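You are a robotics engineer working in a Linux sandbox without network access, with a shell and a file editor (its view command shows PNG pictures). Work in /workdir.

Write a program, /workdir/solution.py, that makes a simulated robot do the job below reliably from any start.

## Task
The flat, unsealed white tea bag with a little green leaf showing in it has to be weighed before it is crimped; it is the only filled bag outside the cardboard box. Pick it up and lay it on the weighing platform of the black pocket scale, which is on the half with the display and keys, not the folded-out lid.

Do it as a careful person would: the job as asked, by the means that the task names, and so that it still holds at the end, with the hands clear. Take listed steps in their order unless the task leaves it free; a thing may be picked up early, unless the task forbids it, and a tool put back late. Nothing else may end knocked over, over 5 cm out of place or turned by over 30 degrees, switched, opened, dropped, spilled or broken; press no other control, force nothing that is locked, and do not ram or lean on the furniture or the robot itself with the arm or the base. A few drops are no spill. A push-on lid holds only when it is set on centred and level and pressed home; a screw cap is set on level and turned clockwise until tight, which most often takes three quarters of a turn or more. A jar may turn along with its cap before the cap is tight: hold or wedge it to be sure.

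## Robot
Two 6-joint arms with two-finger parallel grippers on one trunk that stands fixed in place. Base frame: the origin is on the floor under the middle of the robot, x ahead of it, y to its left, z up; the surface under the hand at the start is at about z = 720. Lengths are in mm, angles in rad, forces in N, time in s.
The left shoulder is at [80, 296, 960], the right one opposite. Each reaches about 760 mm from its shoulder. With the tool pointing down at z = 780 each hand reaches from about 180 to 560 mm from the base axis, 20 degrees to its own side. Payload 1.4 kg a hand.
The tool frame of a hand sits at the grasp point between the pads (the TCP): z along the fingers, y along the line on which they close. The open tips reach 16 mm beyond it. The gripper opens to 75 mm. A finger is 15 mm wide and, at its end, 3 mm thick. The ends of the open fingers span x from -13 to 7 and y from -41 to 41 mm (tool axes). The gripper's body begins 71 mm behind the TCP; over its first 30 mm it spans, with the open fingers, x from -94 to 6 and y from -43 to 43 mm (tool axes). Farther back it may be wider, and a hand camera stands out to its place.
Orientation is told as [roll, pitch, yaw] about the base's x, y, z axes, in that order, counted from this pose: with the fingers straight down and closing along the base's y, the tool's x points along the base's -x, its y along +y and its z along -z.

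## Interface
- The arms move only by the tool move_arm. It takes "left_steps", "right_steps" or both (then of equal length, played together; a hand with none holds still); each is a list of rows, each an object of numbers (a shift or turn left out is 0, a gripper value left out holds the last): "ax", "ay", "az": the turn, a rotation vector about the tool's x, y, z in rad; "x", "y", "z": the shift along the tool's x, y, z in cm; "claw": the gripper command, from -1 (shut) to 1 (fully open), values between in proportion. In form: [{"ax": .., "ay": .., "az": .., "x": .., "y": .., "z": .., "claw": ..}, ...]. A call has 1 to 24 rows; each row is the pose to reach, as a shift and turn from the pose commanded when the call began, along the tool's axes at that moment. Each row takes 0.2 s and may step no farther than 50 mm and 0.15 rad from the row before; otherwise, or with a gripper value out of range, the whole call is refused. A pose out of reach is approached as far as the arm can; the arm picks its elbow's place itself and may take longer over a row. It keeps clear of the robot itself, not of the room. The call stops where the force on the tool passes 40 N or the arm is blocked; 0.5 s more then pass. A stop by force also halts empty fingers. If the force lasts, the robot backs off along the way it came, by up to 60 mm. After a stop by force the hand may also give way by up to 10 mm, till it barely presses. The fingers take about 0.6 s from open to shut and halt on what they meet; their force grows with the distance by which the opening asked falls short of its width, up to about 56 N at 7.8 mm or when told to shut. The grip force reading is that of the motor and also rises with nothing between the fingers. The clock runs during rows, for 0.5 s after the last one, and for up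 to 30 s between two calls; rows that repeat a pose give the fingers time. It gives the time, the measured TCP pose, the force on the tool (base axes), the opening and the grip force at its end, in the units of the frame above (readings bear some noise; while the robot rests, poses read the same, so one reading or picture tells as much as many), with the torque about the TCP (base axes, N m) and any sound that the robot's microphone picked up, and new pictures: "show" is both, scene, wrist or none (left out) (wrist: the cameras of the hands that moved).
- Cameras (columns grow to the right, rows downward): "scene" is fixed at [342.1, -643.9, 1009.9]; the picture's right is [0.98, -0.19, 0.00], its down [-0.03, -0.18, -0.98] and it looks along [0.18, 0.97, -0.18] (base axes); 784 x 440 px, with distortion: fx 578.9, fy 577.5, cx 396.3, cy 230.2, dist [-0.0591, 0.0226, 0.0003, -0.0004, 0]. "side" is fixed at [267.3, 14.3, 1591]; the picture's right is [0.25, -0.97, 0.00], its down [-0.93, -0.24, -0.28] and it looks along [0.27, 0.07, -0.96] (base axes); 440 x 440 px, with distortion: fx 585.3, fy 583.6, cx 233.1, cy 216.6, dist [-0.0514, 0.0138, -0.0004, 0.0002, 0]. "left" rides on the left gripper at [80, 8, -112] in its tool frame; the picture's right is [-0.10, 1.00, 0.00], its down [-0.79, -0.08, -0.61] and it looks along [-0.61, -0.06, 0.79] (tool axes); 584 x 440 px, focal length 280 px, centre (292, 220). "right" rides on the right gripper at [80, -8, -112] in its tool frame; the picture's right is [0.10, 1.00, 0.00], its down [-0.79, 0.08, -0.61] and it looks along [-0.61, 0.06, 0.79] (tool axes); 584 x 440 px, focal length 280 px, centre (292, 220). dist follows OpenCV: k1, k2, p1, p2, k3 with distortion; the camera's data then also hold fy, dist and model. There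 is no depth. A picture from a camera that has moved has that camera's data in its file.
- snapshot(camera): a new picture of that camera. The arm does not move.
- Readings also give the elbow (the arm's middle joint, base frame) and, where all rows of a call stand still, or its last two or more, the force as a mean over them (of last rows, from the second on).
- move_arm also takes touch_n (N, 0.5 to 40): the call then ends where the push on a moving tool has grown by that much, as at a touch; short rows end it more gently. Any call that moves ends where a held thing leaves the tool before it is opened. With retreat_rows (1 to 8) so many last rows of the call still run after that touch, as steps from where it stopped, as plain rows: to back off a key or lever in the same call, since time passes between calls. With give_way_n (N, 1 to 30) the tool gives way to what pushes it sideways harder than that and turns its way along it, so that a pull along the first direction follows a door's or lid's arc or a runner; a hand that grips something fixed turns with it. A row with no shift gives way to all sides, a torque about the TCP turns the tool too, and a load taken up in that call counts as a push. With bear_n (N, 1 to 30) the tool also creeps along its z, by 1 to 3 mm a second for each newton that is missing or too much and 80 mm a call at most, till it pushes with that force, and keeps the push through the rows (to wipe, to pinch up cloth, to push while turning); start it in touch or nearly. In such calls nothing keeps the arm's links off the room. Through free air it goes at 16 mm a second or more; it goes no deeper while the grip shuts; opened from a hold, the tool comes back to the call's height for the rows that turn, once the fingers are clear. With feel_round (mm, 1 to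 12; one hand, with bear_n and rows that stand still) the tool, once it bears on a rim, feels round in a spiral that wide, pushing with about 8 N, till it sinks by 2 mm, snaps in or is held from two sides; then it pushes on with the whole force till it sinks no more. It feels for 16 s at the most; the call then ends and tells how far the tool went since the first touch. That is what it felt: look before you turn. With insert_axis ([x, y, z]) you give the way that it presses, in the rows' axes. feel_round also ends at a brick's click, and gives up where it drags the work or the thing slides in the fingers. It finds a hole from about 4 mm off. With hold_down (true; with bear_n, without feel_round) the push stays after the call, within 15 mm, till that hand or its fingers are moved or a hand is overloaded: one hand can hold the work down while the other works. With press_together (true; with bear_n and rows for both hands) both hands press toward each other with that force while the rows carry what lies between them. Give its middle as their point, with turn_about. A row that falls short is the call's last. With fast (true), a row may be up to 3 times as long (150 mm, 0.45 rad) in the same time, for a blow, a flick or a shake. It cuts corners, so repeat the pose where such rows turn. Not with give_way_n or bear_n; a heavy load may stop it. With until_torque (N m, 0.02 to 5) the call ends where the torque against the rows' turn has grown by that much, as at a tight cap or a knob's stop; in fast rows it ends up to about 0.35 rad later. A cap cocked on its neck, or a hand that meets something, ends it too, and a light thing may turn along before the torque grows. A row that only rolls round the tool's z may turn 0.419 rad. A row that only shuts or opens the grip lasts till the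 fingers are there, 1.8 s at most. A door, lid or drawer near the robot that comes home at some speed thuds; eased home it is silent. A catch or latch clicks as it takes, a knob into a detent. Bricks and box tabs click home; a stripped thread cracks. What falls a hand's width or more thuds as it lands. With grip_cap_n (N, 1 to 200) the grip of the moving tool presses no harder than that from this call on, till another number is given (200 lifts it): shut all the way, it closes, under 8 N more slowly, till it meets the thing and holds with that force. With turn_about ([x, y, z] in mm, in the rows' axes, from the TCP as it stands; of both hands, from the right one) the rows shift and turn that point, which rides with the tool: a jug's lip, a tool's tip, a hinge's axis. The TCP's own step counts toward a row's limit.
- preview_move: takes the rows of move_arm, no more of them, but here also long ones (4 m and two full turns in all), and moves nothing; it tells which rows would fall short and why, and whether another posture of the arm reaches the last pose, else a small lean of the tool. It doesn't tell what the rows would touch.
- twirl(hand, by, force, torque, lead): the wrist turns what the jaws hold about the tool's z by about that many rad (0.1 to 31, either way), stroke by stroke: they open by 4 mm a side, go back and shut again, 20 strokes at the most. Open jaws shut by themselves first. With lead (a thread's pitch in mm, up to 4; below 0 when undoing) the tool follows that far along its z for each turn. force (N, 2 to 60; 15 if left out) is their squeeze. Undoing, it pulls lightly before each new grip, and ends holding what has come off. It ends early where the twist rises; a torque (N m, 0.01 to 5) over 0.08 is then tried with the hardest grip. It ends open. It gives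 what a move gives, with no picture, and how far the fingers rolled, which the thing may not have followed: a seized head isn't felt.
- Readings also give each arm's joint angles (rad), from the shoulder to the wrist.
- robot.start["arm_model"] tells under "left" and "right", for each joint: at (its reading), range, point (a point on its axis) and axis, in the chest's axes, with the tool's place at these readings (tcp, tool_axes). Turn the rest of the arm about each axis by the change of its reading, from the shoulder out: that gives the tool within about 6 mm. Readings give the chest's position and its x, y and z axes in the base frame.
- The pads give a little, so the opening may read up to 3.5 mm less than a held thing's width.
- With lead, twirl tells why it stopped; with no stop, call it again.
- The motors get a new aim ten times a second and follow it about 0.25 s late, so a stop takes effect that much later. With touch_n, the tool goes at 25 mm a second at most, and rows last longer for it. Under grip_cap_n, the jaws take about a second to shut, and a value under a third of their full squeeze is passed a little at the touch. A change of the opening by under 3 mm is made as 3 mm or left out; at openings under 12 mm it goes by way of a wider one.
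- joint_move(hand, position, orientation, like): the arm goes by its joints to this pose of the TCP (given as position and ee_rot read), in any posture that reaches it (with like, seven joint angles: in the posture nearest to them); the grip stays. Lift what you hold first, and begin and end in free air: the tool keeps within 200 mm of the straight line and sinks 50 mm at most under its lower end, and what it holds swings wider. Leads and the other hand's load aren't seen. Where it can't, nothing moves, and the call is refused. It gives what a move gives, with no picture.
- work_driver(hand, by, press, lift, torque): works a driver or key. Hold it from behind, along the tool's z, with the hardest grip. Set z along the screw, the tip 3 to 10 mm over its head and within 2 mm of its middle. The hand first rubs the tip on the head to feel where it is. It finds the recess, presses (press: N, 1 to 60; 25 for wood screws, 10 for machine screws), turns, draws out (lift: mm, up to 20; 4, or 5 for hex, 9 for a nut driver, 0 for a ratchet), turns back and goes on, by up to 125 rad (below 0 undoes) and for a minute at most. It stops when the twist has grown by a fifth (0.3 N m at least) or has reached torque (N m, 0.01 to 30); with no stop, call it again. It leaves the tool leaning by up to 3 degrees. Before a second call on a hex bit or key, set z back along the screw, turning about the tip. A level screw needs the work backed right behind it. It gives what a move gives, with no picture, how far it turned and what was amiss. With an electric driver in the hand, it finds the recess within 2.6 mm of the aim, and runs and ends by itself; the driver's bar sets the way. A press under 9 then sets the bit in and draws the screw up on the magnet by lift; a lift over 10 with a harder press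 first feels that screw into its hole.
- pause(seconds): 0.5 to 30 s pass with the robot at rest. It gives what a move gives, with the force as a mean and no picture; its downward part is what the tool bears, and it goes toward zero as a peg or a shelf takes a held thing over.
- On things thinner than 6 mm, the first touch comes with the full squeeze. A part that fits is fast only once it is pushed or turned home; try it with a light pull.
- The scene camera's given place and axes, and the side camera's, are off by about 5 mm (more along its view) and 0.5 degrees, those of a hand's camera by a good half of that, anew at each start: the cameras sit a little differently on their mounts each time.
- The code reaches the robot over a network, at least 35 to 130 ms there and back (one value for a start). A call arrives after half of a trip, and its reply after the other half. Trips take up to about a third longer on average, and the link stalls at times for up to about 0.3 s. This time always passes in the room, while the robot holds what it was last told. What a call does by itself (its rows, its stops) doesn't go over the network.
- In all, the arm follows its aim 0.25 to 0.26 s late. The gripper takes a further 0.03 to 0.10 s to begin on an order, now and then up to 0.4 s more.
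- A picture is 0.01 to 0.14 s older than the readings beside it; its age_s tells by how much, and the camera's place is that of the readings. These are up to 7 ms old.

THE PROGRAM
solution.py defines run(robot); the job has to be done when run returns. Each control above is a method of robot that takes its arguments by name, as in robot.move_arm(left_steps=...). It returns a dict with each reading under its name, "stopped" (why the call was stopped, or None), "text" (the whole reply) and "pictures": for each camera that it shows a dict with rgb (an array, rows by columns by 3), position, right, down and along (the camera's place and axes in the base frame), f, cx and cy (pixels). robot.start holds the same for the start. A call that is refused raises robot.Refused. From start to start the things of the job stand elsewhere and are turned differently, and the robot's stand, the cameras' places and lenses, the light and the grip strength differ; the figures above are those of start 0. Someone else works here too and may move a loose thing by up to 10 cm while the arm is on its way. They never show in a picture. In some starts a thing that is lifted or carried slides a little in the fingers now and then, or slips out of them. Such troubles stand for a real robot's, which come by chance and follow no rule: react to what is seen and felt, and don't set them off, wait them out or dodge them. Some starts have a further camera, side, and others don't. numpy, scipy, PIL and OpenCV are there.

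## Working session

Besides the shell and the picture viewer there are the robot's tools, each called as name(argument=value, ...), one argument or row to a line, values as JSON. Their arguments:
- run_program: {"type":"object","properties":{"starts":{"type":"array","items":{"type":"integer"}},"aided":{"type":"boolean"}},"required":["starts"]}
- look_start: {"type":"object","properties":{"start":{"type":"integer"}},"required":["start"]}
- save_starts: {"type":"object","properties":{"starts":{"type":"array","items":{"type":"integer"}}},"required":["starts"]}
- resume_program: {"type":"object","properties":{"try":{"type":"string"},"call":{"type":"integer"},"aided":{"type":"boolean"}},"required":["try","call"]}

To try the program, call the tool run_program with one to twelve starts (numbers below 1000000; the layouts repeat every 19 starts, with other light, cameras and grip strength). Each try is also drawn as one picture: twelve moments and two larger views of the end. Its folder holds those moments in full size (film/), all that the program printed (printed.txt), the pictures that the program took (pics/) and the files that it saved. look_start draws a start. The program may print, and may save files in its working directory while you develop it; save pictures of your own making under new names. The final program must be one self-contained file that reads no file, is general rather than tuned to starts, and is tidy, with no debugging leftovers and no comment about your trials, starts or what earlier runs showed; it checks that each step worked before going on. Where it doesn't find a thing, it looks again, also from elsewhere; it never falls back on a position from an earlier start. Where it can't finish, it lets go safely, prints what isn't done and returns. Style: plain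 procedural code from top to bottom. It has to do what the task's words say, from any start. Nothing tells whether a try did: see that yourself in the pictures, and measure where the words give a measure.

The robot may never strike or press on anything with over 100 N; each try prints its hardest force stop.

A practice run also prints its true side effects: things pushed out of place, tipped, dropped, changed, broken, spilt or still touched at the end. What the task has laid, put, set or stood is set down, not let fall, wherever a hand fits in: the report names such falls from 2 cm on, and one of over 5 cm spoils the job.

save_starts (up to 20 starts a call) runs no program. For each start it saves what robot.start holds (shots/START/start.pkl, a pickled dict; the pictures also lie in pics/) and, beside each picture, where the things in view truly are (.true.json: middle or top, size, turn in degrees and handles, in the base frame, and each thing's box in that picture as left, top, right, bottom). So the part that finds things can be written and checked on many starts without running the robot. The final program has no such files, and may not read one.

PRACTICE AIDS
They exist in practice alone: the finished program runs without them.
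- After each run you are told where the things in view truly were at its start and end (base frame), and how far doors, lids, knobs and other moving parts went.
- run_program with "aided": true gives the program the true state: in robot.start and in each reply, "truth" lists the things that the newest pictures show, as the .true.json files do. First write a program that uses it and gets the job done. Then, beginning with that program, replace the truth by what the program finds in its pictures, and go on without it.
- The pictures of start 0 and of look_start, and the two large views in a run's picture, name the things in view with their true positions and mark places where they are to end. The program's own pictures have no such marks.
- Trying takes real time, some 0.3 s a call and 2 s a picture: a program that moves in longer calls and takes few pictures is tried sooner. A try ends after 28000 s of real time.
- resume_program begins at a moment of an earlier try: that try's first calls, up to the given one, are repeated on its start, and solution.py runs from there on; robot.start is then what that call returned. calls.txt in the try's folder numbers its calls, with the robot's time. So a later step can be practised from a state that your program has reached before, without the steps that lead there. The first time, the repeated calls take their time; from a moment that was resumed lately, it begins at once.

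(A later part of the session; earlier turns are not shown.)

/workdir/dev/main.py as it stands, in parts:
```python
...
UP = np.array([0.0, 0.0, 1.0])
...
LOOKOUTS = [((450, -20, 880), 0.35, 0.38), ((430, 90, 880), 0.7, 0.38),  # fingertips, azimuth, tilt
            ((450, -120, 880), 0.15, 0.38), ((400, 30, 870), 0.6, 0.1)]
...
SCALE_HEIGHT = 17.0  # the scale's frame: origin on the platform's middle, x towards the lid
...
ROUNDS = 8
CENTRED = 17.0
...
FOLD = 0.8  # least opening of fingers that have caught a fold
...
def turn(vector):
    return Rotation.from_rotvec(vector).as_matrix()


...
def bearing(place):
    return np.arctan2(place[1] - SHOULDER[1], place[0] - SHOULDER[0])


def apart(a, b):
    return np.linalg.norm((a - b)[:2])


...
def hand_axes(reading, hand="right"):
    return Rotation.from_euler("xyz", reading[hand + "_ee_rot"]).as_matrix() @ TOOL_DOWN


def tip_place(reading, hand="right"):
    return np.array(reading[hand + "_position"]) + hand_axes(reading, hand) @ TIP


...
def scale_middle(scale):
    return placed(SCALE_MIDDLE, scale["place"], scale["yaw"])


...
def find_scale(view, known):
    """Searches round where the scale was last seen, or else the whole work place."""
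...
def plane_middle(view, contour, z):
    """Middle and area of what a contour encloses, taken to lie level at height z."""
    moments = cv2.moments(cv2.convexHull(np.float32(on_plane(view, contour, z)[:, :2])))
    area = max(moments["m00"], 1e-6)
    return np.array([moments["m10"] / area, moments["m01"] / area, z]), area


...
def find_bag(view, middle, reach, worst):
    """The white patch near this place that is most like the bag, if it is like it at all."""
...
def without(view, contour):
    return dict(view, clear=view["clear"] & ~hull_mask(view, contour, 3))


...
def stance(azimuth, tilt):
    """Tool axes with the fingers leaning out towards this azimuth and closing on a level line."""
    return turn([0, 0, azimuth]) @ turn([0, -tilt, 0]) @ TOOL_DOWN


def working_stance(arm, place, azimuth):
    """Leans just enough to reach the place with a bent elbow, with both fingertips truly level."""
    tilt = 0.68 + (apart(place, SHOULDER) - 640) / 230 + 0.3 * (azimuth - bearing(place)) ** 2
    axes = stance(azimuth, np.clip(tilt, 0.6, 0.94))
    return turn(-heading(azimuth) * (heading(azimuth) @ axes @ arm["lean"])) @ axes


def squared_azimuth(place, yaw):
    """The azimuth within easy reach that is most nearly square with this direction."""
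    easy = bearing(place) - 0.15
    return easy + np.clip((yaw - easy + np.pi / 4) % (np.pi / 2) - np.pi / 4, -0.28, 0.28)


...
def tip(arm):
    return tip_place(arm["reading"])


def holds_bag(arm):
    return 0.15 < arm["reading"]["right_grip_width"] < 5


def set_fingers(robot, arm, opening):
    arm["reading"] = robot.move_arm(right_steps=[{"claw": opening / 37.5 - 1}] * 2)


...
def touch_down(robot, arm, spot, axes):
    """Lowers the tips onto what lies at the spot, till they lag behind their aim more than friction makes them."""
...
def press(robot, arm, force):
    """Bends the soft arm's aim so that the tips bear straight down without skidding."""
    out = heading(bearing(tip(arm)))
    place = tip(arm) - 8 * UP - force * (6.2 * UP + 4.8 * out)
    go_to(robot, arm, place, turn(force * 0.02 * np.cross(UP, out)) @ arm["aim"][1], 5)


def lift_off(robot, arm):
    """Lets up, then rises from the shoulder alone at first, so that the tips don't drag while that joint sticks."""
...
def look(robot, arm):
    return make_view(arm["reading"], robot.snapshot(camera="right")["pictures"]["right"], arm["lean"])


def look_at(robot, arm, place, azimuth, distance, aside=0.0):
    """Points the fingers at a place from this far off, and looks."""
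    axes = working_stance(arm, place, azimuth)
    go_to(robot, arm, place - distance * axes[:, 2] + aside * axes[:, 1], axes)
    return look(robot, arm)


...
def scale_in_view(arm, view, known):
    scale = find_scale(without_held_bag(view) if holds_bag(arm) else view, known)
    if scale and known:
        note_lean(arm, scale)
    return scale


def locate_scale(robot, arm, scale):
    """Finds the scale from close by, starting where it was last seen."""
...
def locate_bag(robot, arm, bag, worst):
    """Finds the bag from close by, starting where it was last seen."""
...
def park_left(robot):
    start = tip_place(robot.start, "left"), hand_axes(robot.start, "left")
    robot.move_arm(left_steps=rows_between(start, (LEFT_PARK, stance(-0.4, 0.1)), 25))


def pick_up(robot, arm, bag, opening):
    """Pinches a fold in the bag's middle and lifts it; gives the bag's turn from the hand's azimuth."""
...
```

```bash
cd /workdir; cat dev/main.py; echo ------; cat dev/dbg.py; ls runs | tail -30
```

```text
"""Lays the loose tea bag on the weighing platform of the pocket scale.

The right hand leans outward to reach both, pinches a small fold in the middle of the bag,
carries it low and smooths the fold out again as it lets go. Bag and scale are found in the
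hand's own camera by fitting their shapes, which also tells how far the hand truly leans.
Lengths are in mm, angles in rad, forces in N, places in the base frame.
"""
import cv2
import numpy as np
from scipy.ndimage import map_coordinates
from scipy.optimize import least_squares
from scipy.spatial.transform import Rotation

UP = np.array([0.0, 0.0, 1.0])
TOOL_DOWN = np.diag([-1.0, 1.0, -1.0])
TIP = np.array([5.0, 0.0, 16.0])  # lowest corner of the leaning fingers, in tool axes
SHOULDER = np.array([60.0, -300.0, 960.0])
LEFT_PARK = np.array([330.0, 340.0, 905.0])
WORK_MIDDLE = np.array([540.0, 20.0, 725.0])
WORK_REACH = 280.0
LOOKOUTS = [((450, -20, 880), 0.35, 0.38), ((430, 90, 880), 0.7, 0.38),  # fingertips, azimuth, tilt
            ((450, -120, 880), 0.15, 0.38), ((400, 30, 870), 0.6, 0.1)]

BAG_SIZE = np.array([72.5, 56.5])
BAG_SLOPE = 0.02  # it rises towards the end with the leaf, its x
FLAT = 0.5  # mean miss of a flat bag's border from its rectangle
SCALE_HEIGHT = 17.0  # the scale's frame: origin on the platform's middle, x towards the lid
SCALE_OUTLINE = np.array([120.0, 88.0])
SCALE_MIDDLE = np.array([28.5, -13.5, 0.0])
SCALE_KEYS = [(17.0, -38.0, -2.0), (17.0, -49.0, -2.0)]
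SCALE_DISPLAY = (-11.3, -43.5, -4.0)
DOUBT = np.array([100, 100, 12, 2, 0.05, 0.05])  # of a first guess: x, y, z, yaw, the hand's lean about x and y

ROUNDS = 8
CENTRED = 17.0
PINCH_FORCE = 7.0
SCALE_FORCE = 1.5
FOLD = 0.8  # least opening of fingers that have caught a fold


# Geometry

def turn(vector):
    return Rotation.from_rotvec(vector).as_matrix()


def placed(points, place, yaw):
    return np.asarray(points, float) @ turn([0, 0, yaw]).T + place


def heading(angle):
    return np.array([np.cos(angle), np.sin(angle), 0.0])


def bearing(place):
    return np.arctan2(place[1] - SHOULDER[1], place[0] - SHOULDER[0])


def apart(a, b):
    return np.linalg.norm((a - b)[:2])


def slab(middle, size, bottom, top, radius):
    """Corner points of a level slab with rounded corners."""
    points = []
    for k, signs in enumerate([(1, 1), (-1, 1), (-1, -1), (1, -1)]):
        for angle in np.radians(90 * k + np.array([0, 45, 90])):
            x, y = middle[:2] + (np.array(size) / 2 - radius) * signs + radius * heading(angle)[:2]
            points += [(x, y, bottom), (x, y, top)]
    return np.array(points)


BAG_CORNERS = np.array([[*(BAG_SIZE / 2 * signs), z] for z in (-0.5, -2.0)
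                        for signs in [(1, 1), (-1, 1), (-1, -1), (1, -1)]])
BAG_SHAPE = [slab((0, 0), BAG_SIZE, -2.0, -0.5, 2) @ turn([0, BAG_SLOPE, 0])]
DISPLAY_SHAPE = [slab(SCALE_DISPLAY, (26.5, 13), -4, -4, 0.2)]
SCALE_SHAPE = [slab((0, 0), (52, 58), -4, 0, 3),
               slab((-2, -13.5), (60, 88), -SCALE_HEIGHT, -4, 5),
               slab((59, -13.5), (58, 86), -2, 0, 5)]


def hand_axes(reading, hand="right"):
    return Rotation.from_euler("xyz", reading[hand + "_ee_rot"]).as_matrix() @ TOOL_DOWN


def tip_place(reading, hand="right"):
    return np.array(reading[hand + "_position"]) + hand_axes(reading, hand) @ TIP


# The hand's camera

def project(view, points, lean):
    """Pixels of these points; lean is the hand's true turn about its tips from where it is read."""
    error = turn(lean)
    eye = view["tip"] + error @ (view["eye"] - view["tip"])
    local = (np.asarray(points, float) - eye) @ error @ view["axes"]
    return view["f"] * local[..., :2] / np.maximum(local[..., 2:], 1.0) + view["centre"]


def on_plane(view, pixels, z):
    """Where the rays through these pixels meet the level plane at height z."""
    error = turn(view["lean"])
    eye = view["tip"] + error @ (view["eye"] - view["tip"])
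    flat = (np.asarray(pixels, float) - view["centre"]) / view["f"]
    rays = np.concatenate([flat, np.ones_like(flat[..., :1])], -1) @ (error @ view["axes"]).T
    return eye + rays * (z - eye[2]) / np.minimum(rays[..., 2:], -0.02)


def hull_mask(view, pixels, margin=0):
    mask = np.zeros(view["rgb"].shape[:2], np.uint8)
    cv2.fillConvexPoly(mask, cv2.convexHull(np.int32(np.round(pixels))), 1)
    return cv2.dilate(mask, cv2.getStructuringElement(cv2.MORPH_ELLIPSE, (2 * margin + 1,) * 2)) > 0


def make_view(reading, picture, lean):
    """The picture with its geometry; "clear" marks the pixels that the gripper doesn't cover."""
    axes = hand_axes(reading)
    view = {"rgb": np.float32(picture["rgb"]), "eye": np.array(picture["position"]),
            "axes": np.column_stack([picture["right"], picture["down"], picture["along"]]),
            "f": picture["f"], "centre": np.array([picture["cx"], picture["cy"]]) - 0.5,
            "tip": tip_place(reading), "lean": axes @ lean}
    half = reading["right_grip_width"] / 2
    finger = np.array([(7, 0, 16), (7, 3, 16), (-8, 0, 16), (7, 0, -68), (7, 27, -68), (7, 27, -55), (-40, 0, -62)])
    parts = [[(x, y, z) for x in (-40, 7) for y in (-44, 44) for z in (-110, -62)],
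             finger + [0, half, 0], (finger + [0, half, 0]) * [1, -1, 1]]
    covers = [project(view, np.array(part) @ axes.T + reading["right_position"], np.zeros(3)) for part in parts]
    view["clear"] = ~np.any([hull_mask(view, pixels, 9) for pixels in covers], axis=0)
    return view


def sample(image, pixels):
    return map_coordinates(image, [pixels[..., 1], pixels[..., 0]], order=1, cval=0.0, output=float)


def warmth(view):
    """Low on the black scale; high on cardboard, even in shadow, and on light things."""
    return np.maximum(view["rgb"][..., 0] - 0.6 * view["rgb"][..., 2], 0)


def whiteness(view):
    """High on white things; low on cardboard, on pink and on dark things."""
    return np.maximum(view["rgb"][..., 1:].min(2) - 0.5 * view["rgb"][..., 0], 0)


# Fitting a shape to a picture; a pose is x, y, z, yaw and the hand's lean about x and y

def pose_pixels(view, points, pose):
    return project(view, placed(points, pose[:3], pose[3]), np.r_[pose[4:], view["lean"][2]])


def pose_parts(view, pose):
    return {"place": pose[:3], "yaw": pose[3], "lean": np.r_[pose[4:], view["lean"][2]]}


def solve_pose(misses, weights, pose, start):
    return least_squares(lambda p: np.r_[misses(p) * weights, (p - start) / DOUBT], pose,
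                         x_scale=[1, 1, 1, 0.01, 0.01, 0.01], max_nfev=8).x


def silhouette(view, shape, pose):
    """Points on the shape's silhouette (in its own frame), their pixels and outward normals."""
    hulls, found = [], []
    for part in shape:
        pixels = np.float32(pose_pixels(view, part, pose))
        order = cv2.convexHull(pixels, returnPoints=False)[:, 0]
        hulls.append((part[order], pixels[order]))
    for k, (corners, pixels) in enumerate(hulls):
        others = [other for j, (_, other) in enumerate(hulls) if j != k]
        for a in range(len(pixels)):
            edge = pixels[a - 1] - pixels[a]
            length = np.linalg.norm(edge)
            if not 5 < length < 2000:
                continue
            normal = np.array([edge[1], -edge[0]]) / length
            normal *= np.sign(normal @ (pixels[a] - pixels.mean(0)))
            shares = (np.arange(int(length / 3)) + 0.5) / int(length / 3)
            points = corners[a] + shares[:, None] * (corners[a - 1] - corners[a])
            for point, pixel in zip(points, pose_pixels(view, points, pose)):
                if all(cv2.pointPolygonTest(other, tuple(pixel + 2 * normal), True) < -1.5 for other in others):
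                    found.append(np.r_[point, pixel, normal])
    found = np.reshape(found, (-1, 7))
    return found[:, :3], found[:, 3:5], found[:, 5:]


def nearest_edges(view, image, shape, pose, reach):
    """For each visible point of the silhouette: the point, its normal, the edge found along that, its strength."""
    points, pixels, normals = silhouette(view, shape, pose)
    ticks = np.arange(-reach, reach + 0.25, 0.25)
    lines = pixels[:, None] + ticks[:, None] * normals[:, None]
    seen = sample(np.float32(view["clear"]), lines).min(1, initial=1) > 0.99
    points, normals, lines = points[seen], normals[seen], lines[seen]
    drop = sample(image, lines - normals[:, None]) - sample(image, lines + normals[:, None])
    best = np.arange(len(drop)), (drop * (1 - 0.5 * (ticks / reach) ** 2)).argmax(1)
    return points, normals, lines[best], drop[best]


def fit_edges(view, layers, guess, reaches):
    """Fits shapes that move as one, each lighter in its own image than its surroundings."""
    start = np.r_[guess["place"], guess["yaw"], guess["lean"][:2]]
    layers = [(cv2.GaussianBlur(image, (0, 0), 0.7), shape) for image, shape in layers]
    zoom = view["f"] / np.linalg.norm(guess["place"] - view["eye"])
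    pose = start
    for reach in np.maximum(np.array(reaches) * zoom, 3):
        found = [nearest_edges(view, image, shape, pose, reach) for image, shape in layers]
        points, normals, edges, strength = map(np.concatenate, zip(*found))
        if len(points) < 25:
            return None

        def misses(p):
            return ((pose_pixels(view, points, p) - edges) * normals).sum(1)

        weights = np.clip(strength / max(np.median(strength), 4.0), 0, 1) / reach
        for _ in range(3):
            pose = solve_pose(misses, weights / np.hypot(1, misses(pose) / (0.3 * reach)), pose, start)
    return dict(pose_parts(view, pose), fit=np.mean((np.abs(misses(pose)) < 1.5) & (strength > 6)))


# The scale

def box_sum(image, size):
    return cv2.boxFilter(np.float32(image), -1, size, normalize=False, borderType=cv2.BORDER_CONSTANT)


def scale_guesses(view, middle, reach):
    """Middles and turns of dark level rectangles of the open scale's size: the best two, each also crosswise."""
    level = np.log(cv2.GaussianBlur(warmth(view), (0, 0), 1) + 8)
    step, peaks, guesses = 3.0, [], []
    ticks = np.arange(-reach - 80, reach + 80, step)
    grid = np.stack(np.meshgrid(ticks, ticks, [0.0]), -1)[:, :, 0]
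    inner = tuple(int(n) | 1 for n in SCALE_OUTLINE / step)
    outer = (inner[0] + 12, inner[1] + 12)
    for degrees in range(0, 180, 10):
        points = placed(grid, middle, np.radians(degrees))
        pixels = np.float32(project(view, points, view["lean"]))
        valid = cv2.remap(np.uint8(view["clear"]), pixels, None, cv2.INTER_NEAREST)
        image = cv2.remap(level, pixels, None, cv2.INTER_LINEAR) * valid
        area, total = box_sum(valid, inner), box_sum(image, inner)
        ring, ring_total = box_sum(valid, outer) - area, box_sum(image, outer) - total
        contrast = ring_total / np.maximum(ring, 1) - total / np.maximum(area, 1)
        score = contrast * np.sqrt(np.maximum(area * ring, 0) / np.maximum(area + ring, 1))
        score[np.linalg.norm(grid, axis=2) > reach] = 0
        tops = (score > 0) & (score == cv2.dilate(score, np.ones(inner, np.uint8)))
        peaks += [(value, point, degrees) for value, point in zip(score[tops], points[tops])]
    for _, point, degrees in sorted(peaks, key=lambda peak: -peak[0]):
        near = [other for place, other in guesses if apart(point, place) < 70]
        if len(guesses) < 4 and all((degrees - other) % 180 == 90 for other in near):
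            guesses.append((point, degrees))
    return [(point, np.radians(degrees)) for point, degrees in guesses]


def spot_level(view, scale, spot, size):
    """Logarithm of the brightness of a spot on the scale; nan where it is hidden."""
    ticks = np.linspace(-0.5, 0.5, 7)
    grid = np.array([(x * size[0], y * size[1], 0) for x in ticks for y in ticks])
    pixels = project(view, placed(grid + spot, scale["place"], scale["yaw"]), scale["lean"])
    seen = sample(np.float32(view["clear"]), pixels) > 0.99
    return np.log(np.median(sample(view["rgb"].mean(2), pixels[seen])) + 10) if seen.mean() > 0.3 else np.nan


def fit_scale(view, guess):
    """Fits the open scale near a guess; "keys" tells how much lighter its keys are than its display."""
    body = -12 * np.sqrt(warmth(view) + 4), SCALE_SHAPE
    display = -12 * np.sqrt(view["rgb"].mean(2) + 4), DISPLAY_SHAPE
    scale = fit_edges(view, [body], guess, (12, 10, 7, 4))
    scale = scale and fit_edges(view, [body, display], scale, (4, 2.5, 2))
    if not scale or scale["fit"] < 0.5:
        return None
    keys = np.mean([spot_level(view, scale, key, (11, 6)) for key in SCALE_KEYS])
    return dict(scale, keys=keys - spot_level(view, scale, SCALE_DISPLAY, (18, 8)))


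def scale_middle(scale):
    return placed(SCALE_MIDDLE, scale["place"], scale["yaw"])


def is_scale(fit, known):
    """The keys tell the platform from the lid; where they are hidden, the scale must stand as it stood."""
    if not fit or not np.isnan(fit["keys"]):
        return bool(fit) and fit["keys"] > 0.9
    return bool(known) and apart(fit["place"], known["place"]) < 30 and np.cos(fit["yaw"] - known["yaw"]) > 0.99


def best_scale(view, guesses, known):
    fits = [fit_scale(view, {"place": place, "yaw": yaw, "lean": view["lean"]}) for place, yaw in guesses]
    return max((fit for fit in fits if is_scale(fit, known)), key=lambda fit: fit["fit"], default=None)


def guesses_round(scale, spread):
    shifts = [np.zeros(3)] + [spread * heading(angle) for angle in np.arange(6) * np.pi / 3]
    return [(scale["place"] + shift, scale["yaw"]) for shift in shifts]


def find_scale(view, known):
    """Searches round where the scale was last seen, or else the whole work place."""
    middle, reach = (scale_middle(known), 150) if known else (WORK_MIDDLE + SCALE_HEIGHT * UP, WORK_REACH)
    guesses = [(placed(-SCALE_MIDDLE, centre, turned), turned)
               for centre, yaw in scale_guesses(view, middle, reach) for turned in (yaw, yaw + np.pi)]
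    rough = best_scale(view, guesses + (guesses_round(known, 15) if known else []), known)
    scale = rough and best_scale(view, guesses_round(rough, 6), known)
    return scale if scale and scale["fit"] > 0.55 else None


# The bag

def plane_middle(view, contour, z):
    """Middle and area of what a contour encloses, taken to lie level at height z."""
    moments = cv2.moments(cv2.convexHull(np.float32(on_plane(view, contour, z)[:, :2])))
    area = max(moments["m00"], 1e-6)
    return np.array([moments["m10"] / area, moments["m01"] / area, z]), area


def white_patches(view, middle, reach):
    """Compact white patches of roughly the bag's size, each cut where its border is steepest."""
    white = cv2.GaussianBlur(whiteness(view), (0, 0), 0.8)
    slope = np.hypot(*np.gradient(white)) + 0.01
    free = cv2.erode(np.uint8(view["clear"]), np.ones((5, 5)), borderValue=0) > 0
    patches, kept = [], []
    for cut in np.geomspace(8, 120, 24):
        mask = cv2.morphologyEx(np.uint8((white > cut) & view["clear"]), cv2.MORPH_OPEN, np.ones((3, 3)))
        for contour in cv2.findContours(mask, cv2.RETR_EXTERNAL, cv2.CHAIN_APPROX_NONE)[0]:
< truncated lines 322-370 >
...(np.percentile(leaf, 90) - np.median(leaf), 0.05)
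    spots = on_plane(view, np.argwhere(inside & view["clear"])[:, ::-1], patch["centre"][2])
    if (spots[leaf >= np.percentile(leaf, 85)].mean(0) - patch["centre"]) @ heading(bag["yaw"]) < 0:
        bag["yaw"] += np.pi
    if np.median(green) < np.median(view["rgb"][around, 1]):
        bag["cost"] = np.inf
    bag["flat"] = bag["rough"] < FLAT and len(patch["border"]) > 0.8 * len(patch["contour"])
    if not bag["flat"]:
        bag.update(place=patch["centre"], lean=view["lean"])
    return bag


def find_bag(view, middle, reach, worst):
    """The white patch near this place that is most like the bag, if it is like it at all."""
    bags = [fit_bag(view, patch) for patch in white_patches(view, middle, reach)]
    bag = min((bag for bag in bags if bag["cost"] < worst), key=lambda bag: bag["cost"], default=None)
    if bag and bag["flat"]:
        edges = fit_edges(view, [(whiteness(view), BAG_SHAPE)], bag, (2, 2))
        if edges and edges["fit"] > 0.9:
            bag.update(edges)
    return bag


def without(view, contour):
    return dict(view, clear=view["clear"] & ~hull_mask(view, contour, 3))


def without_held_bag(view):
    """Leaves out the large white patches round the fingertips, where a held bag hangs."""
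    ring = [view["tip"] + 48 * heading(angle) - drop * UP for angle in np.arange(0, 6.2, 0.4) for drop in (-5, 20)]
    near = hull_mask(view, project(view, ring, view["lean"])) & view["clear"]
    white = cv2.GaussianBlur(whiteness(view), (0, 0), 1)
    cut = 0.35 * np.sum(np.percentile(white[near], [25, 95]))
    light = cv2.morphologyEx(np.uint8(near & (white > cut)), cv2.MORPH_OPEN, np.ones((3, 3)))
    _, labels, sizes, _ = cv2.connectedComponentsWithStats(light)
    large = light * (sizes[labels, cv2.CC_STAT_AREA] > 700)
    return dict(view, clear=view["clear"] & (cv2.dilate(large, np.ones((11, 11))) == 0))


# Moving the hand; arm holds its last reading, its aim, and its lean in tool axes

def stance(azimuth, tilt):
    """Tool axes with the fingers leaning out towards this azimuth and closing on a level line."""
    return turn([0, 0, azimuth]) @ turn([0, -tilt, 0]) @ TOOL_DOWN


def working_stance(arm, place, azimuth):
    """Leans just enough to reach the place with a bent elbow, with both fingertips truly level."""
    tilt = 0.68 + (apart(place, SHOULDER) - 640) / 230 + 0.3 * (azimuth - bearing(place)) ** 2
    axes = stance(azimuth, np.clip(tilt, 0.6, 0.94))
    return turn(-heading(azimuth) * (heading(azimuth) @ axes @ arm["lean"])) @ axes


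def squared_azimuth(place, yaw):
    """The azimuth within easy reach that is most nearly square with this direction."""
    easy = bearing(place) - 0.15
    return easy + np.clip((yaw - easy + np.pi / 4) % (np.pi / 2) - np.pi / 4, -0.28, 0.28)


def rows_between(start, goal, step):
    """Rows that take the fingertips straight from one aim (place, axes) to another, and then rest."""
    shift = start[1].T @ (goal[0] - start[0])
    spin = Rotation.from_matrix(start[1].T @ goal[1]).as_rotvec()
    count = int(np.clip(np.ceil(max(np.linalg.norm(shift) / step, np.linalg.norm(spin) / 0.08)), 1, 22))
    rows = []
    for share in np.minimum(np.arange(1, count + 3) / count, 1):
        offset = shift * share + TIP - turn(spin * share) @ TIP
        rows.append(dict(zip(("x", "y", "z", "ax", "ay", "az"), map(float, np.r_[offset / 10, spin * share]))))
    return rows


def tip(arm):
    return tip_place(arm["reading"])


def holds_bag(arm):
    return 0.15 < arm["reading"]["right_grip_width"] < 5


def set_fingers(robot, arm, opening):
    arm["reading"] = robot.move_arm(right_steps=[{"claw": opening / 37.5 - 1}] * 2)


def go_to(robot, arm, place, axes, step=15):
    """Aims the fingertips at a place; tells whether they got there, give or take the joints' friction."""
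    arm["reading"] = reading = robot.move_arm(right_steps=rows_between(arm["aim"], (place, axes), step))
    arm["aim"] = (tip(arm), hand_axes(reading)) if reading["stopped"] else (place, axes)
    return np.linalg.norm(place - tip(arm)) < 25


def touch_down(robot, arm, spot, axes):
    """Lowers the tips onto what lies at the spot, till they lag behind their aim more than friction makes them."""
    for _ in range(14):
        place, aim_axes = arm["aim"]
        lag, height = tip(arm)[2] - place[2], tip(arm)[2] - spot[2]
        if lag > (14 if height < 8 else 22):
            return True
        if height < -25:
            break
        shift = np.r_[0.7 * (spot - tip(arm))[:2], -np.clip(height - 2, 4, 12)]
        go_to(robot, arm, place + shift, axes @ hand_axes(arm["reading"]).T @ aim_axes, 6)
        if arm["reading"]["stopped"]:
            break
    return False


def press(robot, arm, force):
    """Bends the soft arm's aim so that the tips bear straight down without skidding."""
    out = heading(bearing(tip(arm)))
    place = tip(arm) - 8 * UP - force * (6.2 * UP + 4.8 * out)
    go_to(robot, arm, place, turn(force * 0.02 * np.cross(UP, out)) @ arm["aim"][1], 5)


def lift_off(robot, arm):
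    """Lets up, then rises from the shoulder alone at first, so that the tips don't drag while that joint sticks."""
    spot, axes = tip(arm), hand_axes(arm["reading"])
    go_to(robot, arm, spot, axes, 5)
    radius = spot - SHOULDER
    swing = turn(np.cross(radius, UP) * 24 / np.sum(radius[:2] ** 2))
    go_to(robot, arm, SHOULDER + swing @ radius, swing @ axes, 6)
    go_to(robot, arm, spot + 60 * UP, axes, 10)


# Looking

def look(robot, arm):
    return make_view(arm["reading"], robot.snapshot(camera="right")["pictures"]["right"], arm["lean"])


def look_at(robot, arm, place, azimuth, distance, aside=0.0):
    """Points the fingers at a place from this far off, and looks."""
    axes = working_stance(arm, place, azimuth)
    go_to(robot, arm, place - distance * axes[:, 2] + aside * axes[:, 1], axes)
    return look(robot, arm)


def look_around(robot, arm, finder):
    for place, azimuth, tilt in LOOKOUTS:
        go_to(robot, arm, np.array(place, float), stance(azimuth, tilt))
        found = finder(look(robot, arm))
        if found:
            return found
    return None


def note_lean(arm, thing):
    arm["lean"] = hand_axes(arm["reading"]).T @ thing["lean"]


def scale_in_view(arm, view, known):
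    scale = find_scale(without_held_bag(view) if holds_bag(arm) else view, known)
    if scale and known:
        note_lean(arm, scale)
    return scale


def locate_scale(robot, arm, scale):
    """Finds the scale from close by, starting where it was last seen."""
    for _ in range(3):
        scale = scale or look_around(robot, arm, lambda view: scale_in_view(arm, view, None))
        if not scale:
            return None
        middle = scale_middle(scale)
        for swing, above in ((-0.15, 10), (-0.4, 55)):
            view = look_at(robot, arm, middle + above * UP, bearing(middle) + swing, 115)
            found = scale_in_view(arm, view, scale)
            if found:
                return found
        scale = None
    return None


def sight_from_aside(robot, arm, view, bag, azimuth, worst):
    """Places a creased bag, whose size tells nothing of its height, by a second look from the side."""
    other_view = look_at(robot, arm, bag["place"], azimuth, 110, 70)
    other = find_bag(other_view, bag["place"], 50, worst)
    if not other:
        return bag
    pairs = [(plane_middle(view, bag["contour"], z)[0], plane_middle(other_view, other["contour"], z)[0])
             for z in bag["place"][2] + np.arange(-25, 35)]
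    return dict(bag, place=np.mean(min(pairs, key=lambda pair: apart(*pair)), axis=0))


def locate_bag(robot, arm, bag, worst):
    """Finds the bag from close by, starting where it was last seen."""
    for _ in range(5):
        bag = bag or look_around(robot, arm, lambda view: find_bag(view, WORK_MIDDLE, WORK_REACH, worst))
        if not bag:
            return None
        expected = bag["place"]
        azimuth = squared_azimuth(expected, bag["yaw"])
        view = look_at(robot, arm, expected, azimuth, 110)
        bag = find_bag(view, expected, 140, worst)
        if not bag or apart(bag["place"], expected) > 50:
            continue
        if not bag["flat"]:
            return sight_from_aside(robot, arm, view, bag, azimuth, worst)
        note_lean(arm, bag)
        expected = bag["place"]
        bag = find_bag(look_at(robot, arm, expected, squared_azimuth(expected, bag["yaw"]), 60), expected, 140, worst)
        if bag and apart(bag["place"], expected) < 20:
            note_lean(arm, bag)
            return bag
    return None


# The job

def park_left(robot):
    start = tip_place(robot.start, "left"), hand_axes(robot.start, "left")
    robot.move_arm(left_steps=rows_between(start, (LEFT_PARK, stance(-0.4, 0.1)), 25))


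def pick_up(robot, arm, bag, opening):
    """Pinches a fold in the bag's middle and lifts it; gives the bag's turn from the hand's azimuth."""
    azimuth = squared_azimuth(bag["place"], bag["yaw"])
    axes = working_stance(arm, bag["place"], azimuth)
    set_fingers(robot, arm, opening)
    if not go_to(robot, arm, bag["place"] + 28 * UP, axes):
        return None
    if touch_down(robot, arm, bag["place"], axes):
        press(robot, arm, PINCH_FORCE)
        set_fingers(robot, arm, 0)
        if arm["reading"]["right_grip_width"] < FOLD:
            set_fingers(robot, arm, opening)
    lift_off(robot, arm)
    return bag["yaw"] - azimuth if holds_bag(arm) else None


def carry(robot, arm, scale, twist):
    """Brings the held bag over the platform; gives the scale as seen from there and the hand's azimuth."""
    for _ in range(5):
        azimuth = squared_azimuth(scale["place"], scale["yaw"] - twist)
        go_to(robot, arm, scale["place"] + 48 * UP, working_stance(arm, scale["place"], azimuth))
        if not holds_bag(arm):
            return None
        found = scale_in_view(arm, look(robot, arm), scale)
        if found and apart(found["place"], tip(arm)) < 25:
            return found, azimuth
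        scale = found or locate_scale(robot, arm, scale)
        if not scale or not holds_bag(arm):
            return None
    return None


def lay_down(robot, arm, spot, azimuth, opening):
    """Sets the bag down, and opens the fingers on it so that they draw the fold flat again."""
    axes = working_stance(arm, spot, azimuth)
    go_to(robot, arm, spot + 28 * UP, axes)
    if touch_down(robot, arm, spot, axes):
        press(robot, arm, SCALE_FORCE)
    look(robot, arm)
    set_fingers(robot, arm, opening + 2)
    lift_off(robot, arm)


def lies_on_platform(robot, arm, scale):
    """Looks whether the bag lies on the middle of the platform."""
    middle = scale_middle(scale)
    for swing, distance in ((-0.15, 115), (-0.4, 140)):
        view = look_at(robot, arm, middle, bearing(middle) + swing, distance)
        bag = find_bag(view, scale["place"] + 3 * UP, 60, 8)
        found = bag and find_scale(without(view, bag["contour"]), scale)
        if found:
            centre, _ = plane_middle(dict(view, lean=found["lean"]), bag["contour"], found["place"][2] + 4)
            print("off", centre - found["place"], "fit %.2f cost %.1f" % (found["fit"], bag["cost"]))
            return apart(centre, found["place"]) < CENTRED
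    return False


def do_job(robot, arm):
    """Gives None when the bag lies on the platform, else what isn't done."""
    park_left(robot)
    set_fingers(robot, arm, 8)
    scale = locate_scale(robot, arm, None)
    if not scale:
        return "the scale was not found, so the bag was left where it lay"
    bag, misses = None, 0
    for attempt in range(ROUNDS):
        bag = locate_bag(robot, arm, bag, 3 if attempt else -8)
        if not bag:
            return "the tea bag was not found, and is not known to lie on the scale"
        opening = min(18 + 5 * misses, 33)
        twist = pick_up(robot, arm, bag, opening)
        print("pinch", opening, bag["place"], "flat", bag["flat"], "cost %.1f" % bag["cost"], arm["reading"]["right_grip_width"])
        if twist is None:
            misses += 1
            continue
        over = carry(robot, arm, scale, twist)
        if over:
            scale, azimuth = over
            lay_down(robot, arm, scale["place"], azimuth, opening)
            if lies_on_platform(robot, arm, scale):
                return None
            bag = dict(bag, place=scale["place"])
        elif holds_bag(arm):
            azimuth = bag["yaw"] - twist
            go_to(robot, arm, bag["place"] + 60 * UP, working_stance(arm, bag["place"], azimuth))
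            lay_down(robot, arm, bag["place"], azimuth, opening)
            return "the scale was lost from sight, so the bag was laid back"
        else:
            print("slip", tip(arm))
            set_fingers(robot, arm, opening)
            bag = dict(bag, place=np.r_[tip(arm)[:2], bag["place"][2]])
    return "the tea bag does not lie on the middle of the platform"


def run(robot):
    arm = {"reading": robot.start, "aim": (tip_place(robot.start), hand_axes(robot.start)), "lean": np.zeros(3)}
    undone = do_job(robot, arm)
    place, azimuth, tilt = LOOKOUTS[0]
    go_to(robot, arm, np.array(place, float), stance(azimuth, tilt))
    print("Not done: " + undone + "." if undone else "The tea bag lies on the weighing platform.")
------


import pickle, sys
np.set_printoptions(precision=1, suppress=True, linewidth=200)
LOG = []
def true_thing(r, name):
    return next((t for t in r.get("truth") or [] if t["name"] == name), None)
class Spy:
    def __init__(self, robot):
        self.robot = robot; self.start = self.last = robot.start; self.Refused = robot.Refused; LOG.append(("start", robot.start))
    def __getattr__(self, name):
        def call(**kw):
            r = getattr(self.robot, name)(**kw)
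            if name != "preview_move":
                f = sys._getframe(1); names = []; lean = None
                while f and f.f_code.co_name != "run":
                    names.append(f.f_code.co_name)
                    if "arm" in f.f_locals: lean = f.f_locals["arm"]["lean"]
                    f = f.f_back
                self.last = r if name != "snapshot" else dict(self.last, pictures=r["pictures"], truth=r.get("truth"))
                LOG.append(("<".join(names), dict(self.last, call=name, kw=kw, lean=lean)))
                if name != "snapshot" and r.get("stopped"): print("STOP", names[1:3], r["stopped"][:110])
            return r
        return call
_run = run
def run(robot):
    try: _run(Spy(robot))
    finally: pickle.dump(LOG, open("log.pkl", "wb"))
010_start11
010_start13
010_start14
010_start15
010_start16
010_start4
011_start13
011_start15
011_start16
011_start17
011_start18
011_start4
012_start19
012_start21
012_start25
012_start26
012_start27
012_start28
012_start29
012_start31
012_start39
012_start41
013_start100
013_start101
013_start102
013_start103
013_start104
013_start105
013_start106
013_start107
```

```bash
cd /workdir; sed -n 305,385p dev/main.py; wc dev/main.py; ls dev; cat dev/ls.py dev/v2.py
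```

```text
def plane_middle(view, contour, z):
    """Middle and area of what a contour encloses, taken to lie level at height z."""
    moments = cv2.moments(cv2.convexHull(np.float32(on_plane(view, contour, z)[:, :2])))
    area = max(moments["m00"], 1e-6)
    return np.array([moments["m10"] / area, moments["m01"] / area, z]), area


def white_patches(view, middle, reach):
    """Compact white patches of roughly the bag's size, each cut where its border is steepest."""
    white = cv2.GaussianBlur(whiteness(view), (0, 0), 0.8)
    slope = np.hypot(*np.gradient(white)) + 0.01
    free = cv2.erode(np.uint8(view["clear"]), np.ones((5, 5)), borderValue=0) > 0
    patches, kept = [], []
    for cut in np.geomspace(8, 120, 24):
        mask = cv2.morphologyEx(np.uint8((white > cut) & view["clear"]), cv2.MORPH_OPEN, np.ones((3, 3)))
        for contour in cv2.findContours(mask, cv2.RETR_EXTERNAL, cv2.CHAIN_APPROX_NONE)[0]:
            contour = contour[:, 0]
            border = contour[free[contour[:, 1], contour[:, 0]]]
            if len(border) < 40:
                continue
            centre, area = plane_middle(view, contour, middle[2])
            flat = np.float32(on_plane(view, contour, middle[2])[:, :2])
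            _, sides, degrees = cv2.minAreaRect(flat)
            if apart(centre, middle) > reach or not 0.45 < area / BAG_SIZE.prod() < 2.4 or min(sides) < 32:
                continue
            solid = cv2.contourArea(flat) / area
            at = border[:, 1], border[:, 0]
            steep = np.percentile(slope[at], 25)
            if solid > 0.7 and steep > 0.05 * (cut + 15):
                patches.append({"centre": centre, "yaw": np.radians(degrees), "contour": contour, "border": border,
                                "inset": np.clip((white[at] - cut) / slope[at], 0, 1.5),
                                "steep": steep * solid ** 2, "sharp": steep / (cut + 15)})
    for patch in sorted(patches, key=lambda patch: -patch["steep"]):
        if all(apart(patch["centre"], other["centre"]) > 30 for other in kept):
            kept.append(patch)
    return kept


def fit_bag(view, patch):
    """Fits the flat bag to a patch; "cost" is low for a sharp, light, bag-shaped patch with green in it."""
    zoom = view["f"] / np.linalg.norm(patch["centre"] - view["eye"])

    def misses(pose):
        corners = pose_pixels(view, BAG_CORNERS, pose)
        sides = corners[:4] - np.roll(corners[:4], 1, 0)
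        normals = sides[:, ::-1] * [-1, 1] / np.linalg.norm(sides, axis=1, keepdims=True)
        return (patch["border"] @ normals.T - (corners @ normals.T).max(0)).max(1) + patch["inset"]

    fits = []
    for yaw in (patch["yaw"], patch["yaw"] + np.pi / 2):
        start = np.r_[patch["centre"], yaw, view["lean"][:2]]
        pose, spread = start, 10.0
        for _ in range(4):
            weights = np.sqrt(20 / len(patch["border"])) / np.hypot(spread, misses(pose))
            pose = solve_pose(misses, weights, pose, start)
            spread = max(1.5 * np.mean(np.abs(misses(pose))), 0.4)
        rough = np.mean(np.abs(misses(pose))) / zoom
        cost = 8 * np.log(rough + 0.3) + np.sum(((pose - start) / DOUBT)[2:] ** 2)
        fits.append(dict(pose_parts(view, pose), rough=rough, cost=cost, contour=patch["contour"]))
    bag = min(fits, key=lambda fit: fit["cost"])
    inside = hull_mask(view, patch["contour"])
    around = hull_mask(view, patch["contour"], 4) & ~inside
    red, green, blue = (view["rgb"][inside & view["clear"]] + 1).T
    leaf = (2 * green - red - blue) / green
    bag["cost"] -= 40 * min(patch["sharp"], 0.25) + 60 * min(np.percentile(leaf, 90) - np.median(leaf), 0.05)
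    spots = on_plane(view, np.argwhere(inside & view["clear"])[:, ::-1], patch["centre"][2])
    if (spots[leaf >= np.percentile(leaf, 85)].mean(0) - patch["centre"]) @ heading(bag["yaw"]) < 0:
        bag["yaw"] += np.pi
    if np.median(green) < np.median(view["rgb"][around, 1]):
        bag["cost"] = np.inf
    bag["flat"] = bag["rough"] < FLAT and len(patch["border"]) > 0.8 * len(patch["contour"])
    if not bag["flat"]:
        bag.update(place=patch["centre"], lean=view["lean"])
    return bag


def find_bag(view, middle, reach, worst):
    """The white patch near this place that is most like the bag, if it is like it at all."""
    bags = [fit_bag(view, patch) for patch in white_patches(view, middle, reach)]
    bag = min((bag for bag in bags if bag["cost"] < worst), key=lambda bag: bag["cost"], default=None)
    if bag and bag["flat"]:
  681  3877 31027 dev/main.py
a.png
act.py
b.png
c1.py
comp.py
d1.py
d2.py
d3.py
d4.py
dbg.py
e1.py
e2.py
e3.py
e4.py
e5.py
e6.py
fric.py
geo.py
kin.py
lib0.py
ls.py
m_scene1.png
m_side1.png
m_side2.png
main.py
main_v1.py
mont.py
mot.py
p1.py
p2.py
summ.py
t1.py
t2.py
t3.py
tbag.py
tile.py
tscale.py
v1.py
v2.py
vis.py
import sys,pickle,numpy as np
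sys.path.insert(0,'dev')
from main import *
np.set_printoptions(precision=1,suppress=True,linewidth=200)
L=pickle.load(open(sys.argv[1]+'/log.pkl','rb'))
for i,(tag,r) in enumerate(L):
    t=''
    for th in r.get('truth') or []:
        if r.get('call')=='snapshot' and th['name'] in('unsealed tea bag',):
            t+=' %s %s'%(th['name'][-3:],np.array(th.get('centre',th.get('top'))))
    print(i,'%.1f'%r['clock'],tag.replace('<do_job','').replace('nudge<','')[:24],tip_place(r),'w%.1f g%.0f'%(r['right_grip_width'],r['right_grip_force']),np.degrees(r['right_joint angles'])[[0,1,3,4,5]],np.array(r['right_wrist_force']),t)
# close-ups of the wrist pictures: v2.py out tagfilter dirs...
import sys,pickle,numpy as np,cv2
sys.path.insert(0,'dev')
rows=[]
for d in sys.argv[3:]:
    L=pickle.load(open(d+'/log.pkl','rb')); ims=[]
    for i,(tag,r) in enumerate(L):
        if r.get('call')!='snapshot' or not any(f in tag for f in sys.argv[2].split(',')): continue
        im=r['pictures']['right']['rgb'][::-1,::-1,::-1][190:440,140:440].copy()
        im=cv2.resize(im,None,fx=1.2,fy=1.2,interpolation=cv2.INTER_CUBIC)
        cv2.putText(im,'%s %d %s'%(d[-7:],i,tag.split('<')[-2]),(3,14),0,0.45,(0,255,255),1); ims.append(im)
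    rows.append(ims)
n=min(max(len(r) for r in rows),5)
rows=[r[-n:] for r in rows if r]
cv2.imwrite(sys.argv[1],np.vstack([np.hstack(r+[r[0]*0]*(n-len(r))) for r in rows]))
```

```bash
cd /workdir; cp dev/main.py dev/main_v2.py; python - <<'E'
import re
s=open('dev/main.py').read()
a=s.index('def pick_up(')
new='''def pick_up(robot, arm, bag, opening, table):
    """Pinches a fold in the bag's middle and lifts it; gives the bag's turn from the hand's azimuth."""
    azimuth = squared_azimuth(bag["place"], bag["yaw"])
    axes = working_stance(arm, bag["place"], azimuth)
    set_fingers(robot, arm, opening)
    if not go_to(robot, arm, bag["place"] + 28 * UP, axes):
        return None
    if touch_down(robot, arm, bag["place"], axes):
        print("touch", tip(arm)[2] - table)
        press(robot, arm, TABLE_FORCE if tip(arm)[2] < table + 10 else LIGHT_FORCE)
        set_fingers(robot, arm, 0)
        if arm["reading"]["right_grip_width"] < FOLD:
            set_fingers(robot, arm, opening)
    lift_off(robot, arm)
    return bag["yaw"] - azimuth if holds_bag(arm) else None


def lay_down(robot, arm, spot, azimuth, opening):
    """Sets the bag down, and opens the fingers on it so that they draw the fold flat again; tells whether it did."""
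    axes = working_stance(arm, spot, azimuth)
    landed = go_to(robot, arm, spot + 28 * UP, axes) and holds_bag(arm) and touch_down(robot, arm, spot, axes)
    if landed:
        press(robot, arm, LIGHT_FORCE)
        set_fingers(robot, arm, opening + 2)
    lift_off(robot, arm)
    return landed


def deliver(robot, arm, scale, twist, opening):
    """Carries the held bag over the platform, looks again and lays it down; gives the scale as then seen."""
    for _ in range(5):
        azimuth = squared_azimuth(scale["place"], scale["yaw"] - twist)
        go_to(robot, arm, scale["place"] + 48 * UP, working_stance(arm, scale["place"], azimuth))
        if not holds_bag(arm):
            return None
        found = scale_in_view(arm, look(robot, arm), scale)
        if found and apart(found["place"], tip(arm)) < 25 and lay_down(robot, arm, found["place"], azimuth, opening):
            return found
        scale = found or locate_scale(robot, arm, scale)
        if not scale or not holds_bag(arm):
            return None
    return None


def lies_on_platform(robot, arm, scale):
    """Looks whether the bag lies on the middle of the platform."""
    middle = scale_middle(scale)
    for swing, distance in ((-0.15, 115), (-0.4, 140)):
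        view = look_at(robot, arm, middle, bearing(middle) + swing, distance)
        bag = find_bag(view, scale["place"] + 3 * UP, 60, 8)
        found = bag and find_scale(without(view, bag["contour"]), scale)
        if found:
            centre, _ = plane_middle(dict(view, lean=found["lean"]), bag["contour"], found["place"][2] + 4)
            print("off", centre - found["place"], "fit %.2f cost %.1f" % (found["fit"], bag["cost"]))
            return apart(centre, found["place"]) < CENTRED
    return False


def lay_back(robot, arm, bag, twist, opening):
    azimuth = bag["yaw"] - twist
    go_to(robot, arm, bag["place"] + 60 * UP, working_stance(arm, bag["place"], azimuth))
    lay_down(robot, arm, bag["place"], azimuth, opening)


def do_job(robot, arm):
    """Gives None when the bag lies on the platform, else what isn't done."""
    park_left(robot)
    set_fingers(robot, arm, 8)
    scale = locate_scale(robot, arm, None)
    if not scale:
        return "the scale was not found, so the bag was left where it lay"
    bag, misses = None, 0
    for attempt in range(ROUNDS):
        bag = locate_bag(robot, arm, bag, 3 if attempt else -8)
        if not bag:
            return "the tea bag was not found, and is not known to lie on the scale"
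        opening = min(18 + 5 * misses, 33)
        twist = pick_up(robot, arm, bag, opening, scale["place"][2] - SCALE_HEIGHT)
        print("pinch", opening, bag["place"], "flat", bag["flat"], "cost %.1f" % bag["cost"], arm["reading"]["right_grip_width"])
        if twist is None:
            misses += 1
            continue
        served = deliver(robot, arm, scale, twist, opening)
        if served:
            scale = served
            if lies_on_platform(robot, arm, scale):
                return None
            bag = dict(bag, place=scale["place"])
        elif holds_bag(arm):
            lay_back(robot, arm, bag, twist, opening)
            return "the platform was lost from sight or out of reach, so the bag was taken back"
        else:
            print("slip", tip(arm))
            set_fingers(robot, arm, opening)
            bag = dict(bag, place=np.r_[tip(arm)[:2], bag["place"][2]])
    return "the tea bag does not lie on the middle of the platform"


def run(robot):
    arm = {"reading": robot.start, "aim": (tip_place(robot.start), hand_axes(robot.start)), "lean": np.zeros(3)}
    undone = do_job(robot, arm)
    place, azimuth, tilt = LOOKOUTS[0]
    go_to(robot, arm, np.array(place, float), stance(azimuth, tilt))
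    print("Not done: " + undone + "." if undone else "The tea bag lies on the weighing platform.")
'''
s=s[:a]+new
s=s.replace('PINCH_FORCE = 7.0\nSCALE_FORCE = 1.5\n','TABLE_FORCE = 7.0\nLIGHT_FORCE = 1.5  # on the scale, or on anything else that stands on the table\n')
open('dev/main.py','w').write(s)
E
cat > dev/slip.py <<'E'

# dev only: lets the bag go once on the way, to practise the recovery
_go_to = go_to
STATE = {"done": False}
def go_to(robot, arm, place, axes, step=15):
    if sys._getframe(1).f_code.co_name == "deliver" and not STATE["done"]:
        STATE["done"] = True
        share = [0.0, 0.3, 0.5, 0.7, 0.85, 1.0][int(abs(robot.start["right_position"][0]) * 10) % 6]
        print("LET GO at", share)
        _go_to(robot, arm, arm["aim"][0] + share * (place - arm["aim"][0]), arm["aim"][1] @ turn(share * Rotation.from_matrix(arm["aim"][1].T @ axes).as_rotvec()))
        set_fingers(robot, arm, 14); robot.pause(seconds=0.5); set_fingers(robot, arm, 0)
    return _go_to(robot, arm, place, axes, step)
E
cat dev/main.py dev/dbg.py dev/slip.py > solution.py; python -c "import solution"
```

```text
(no output)
```

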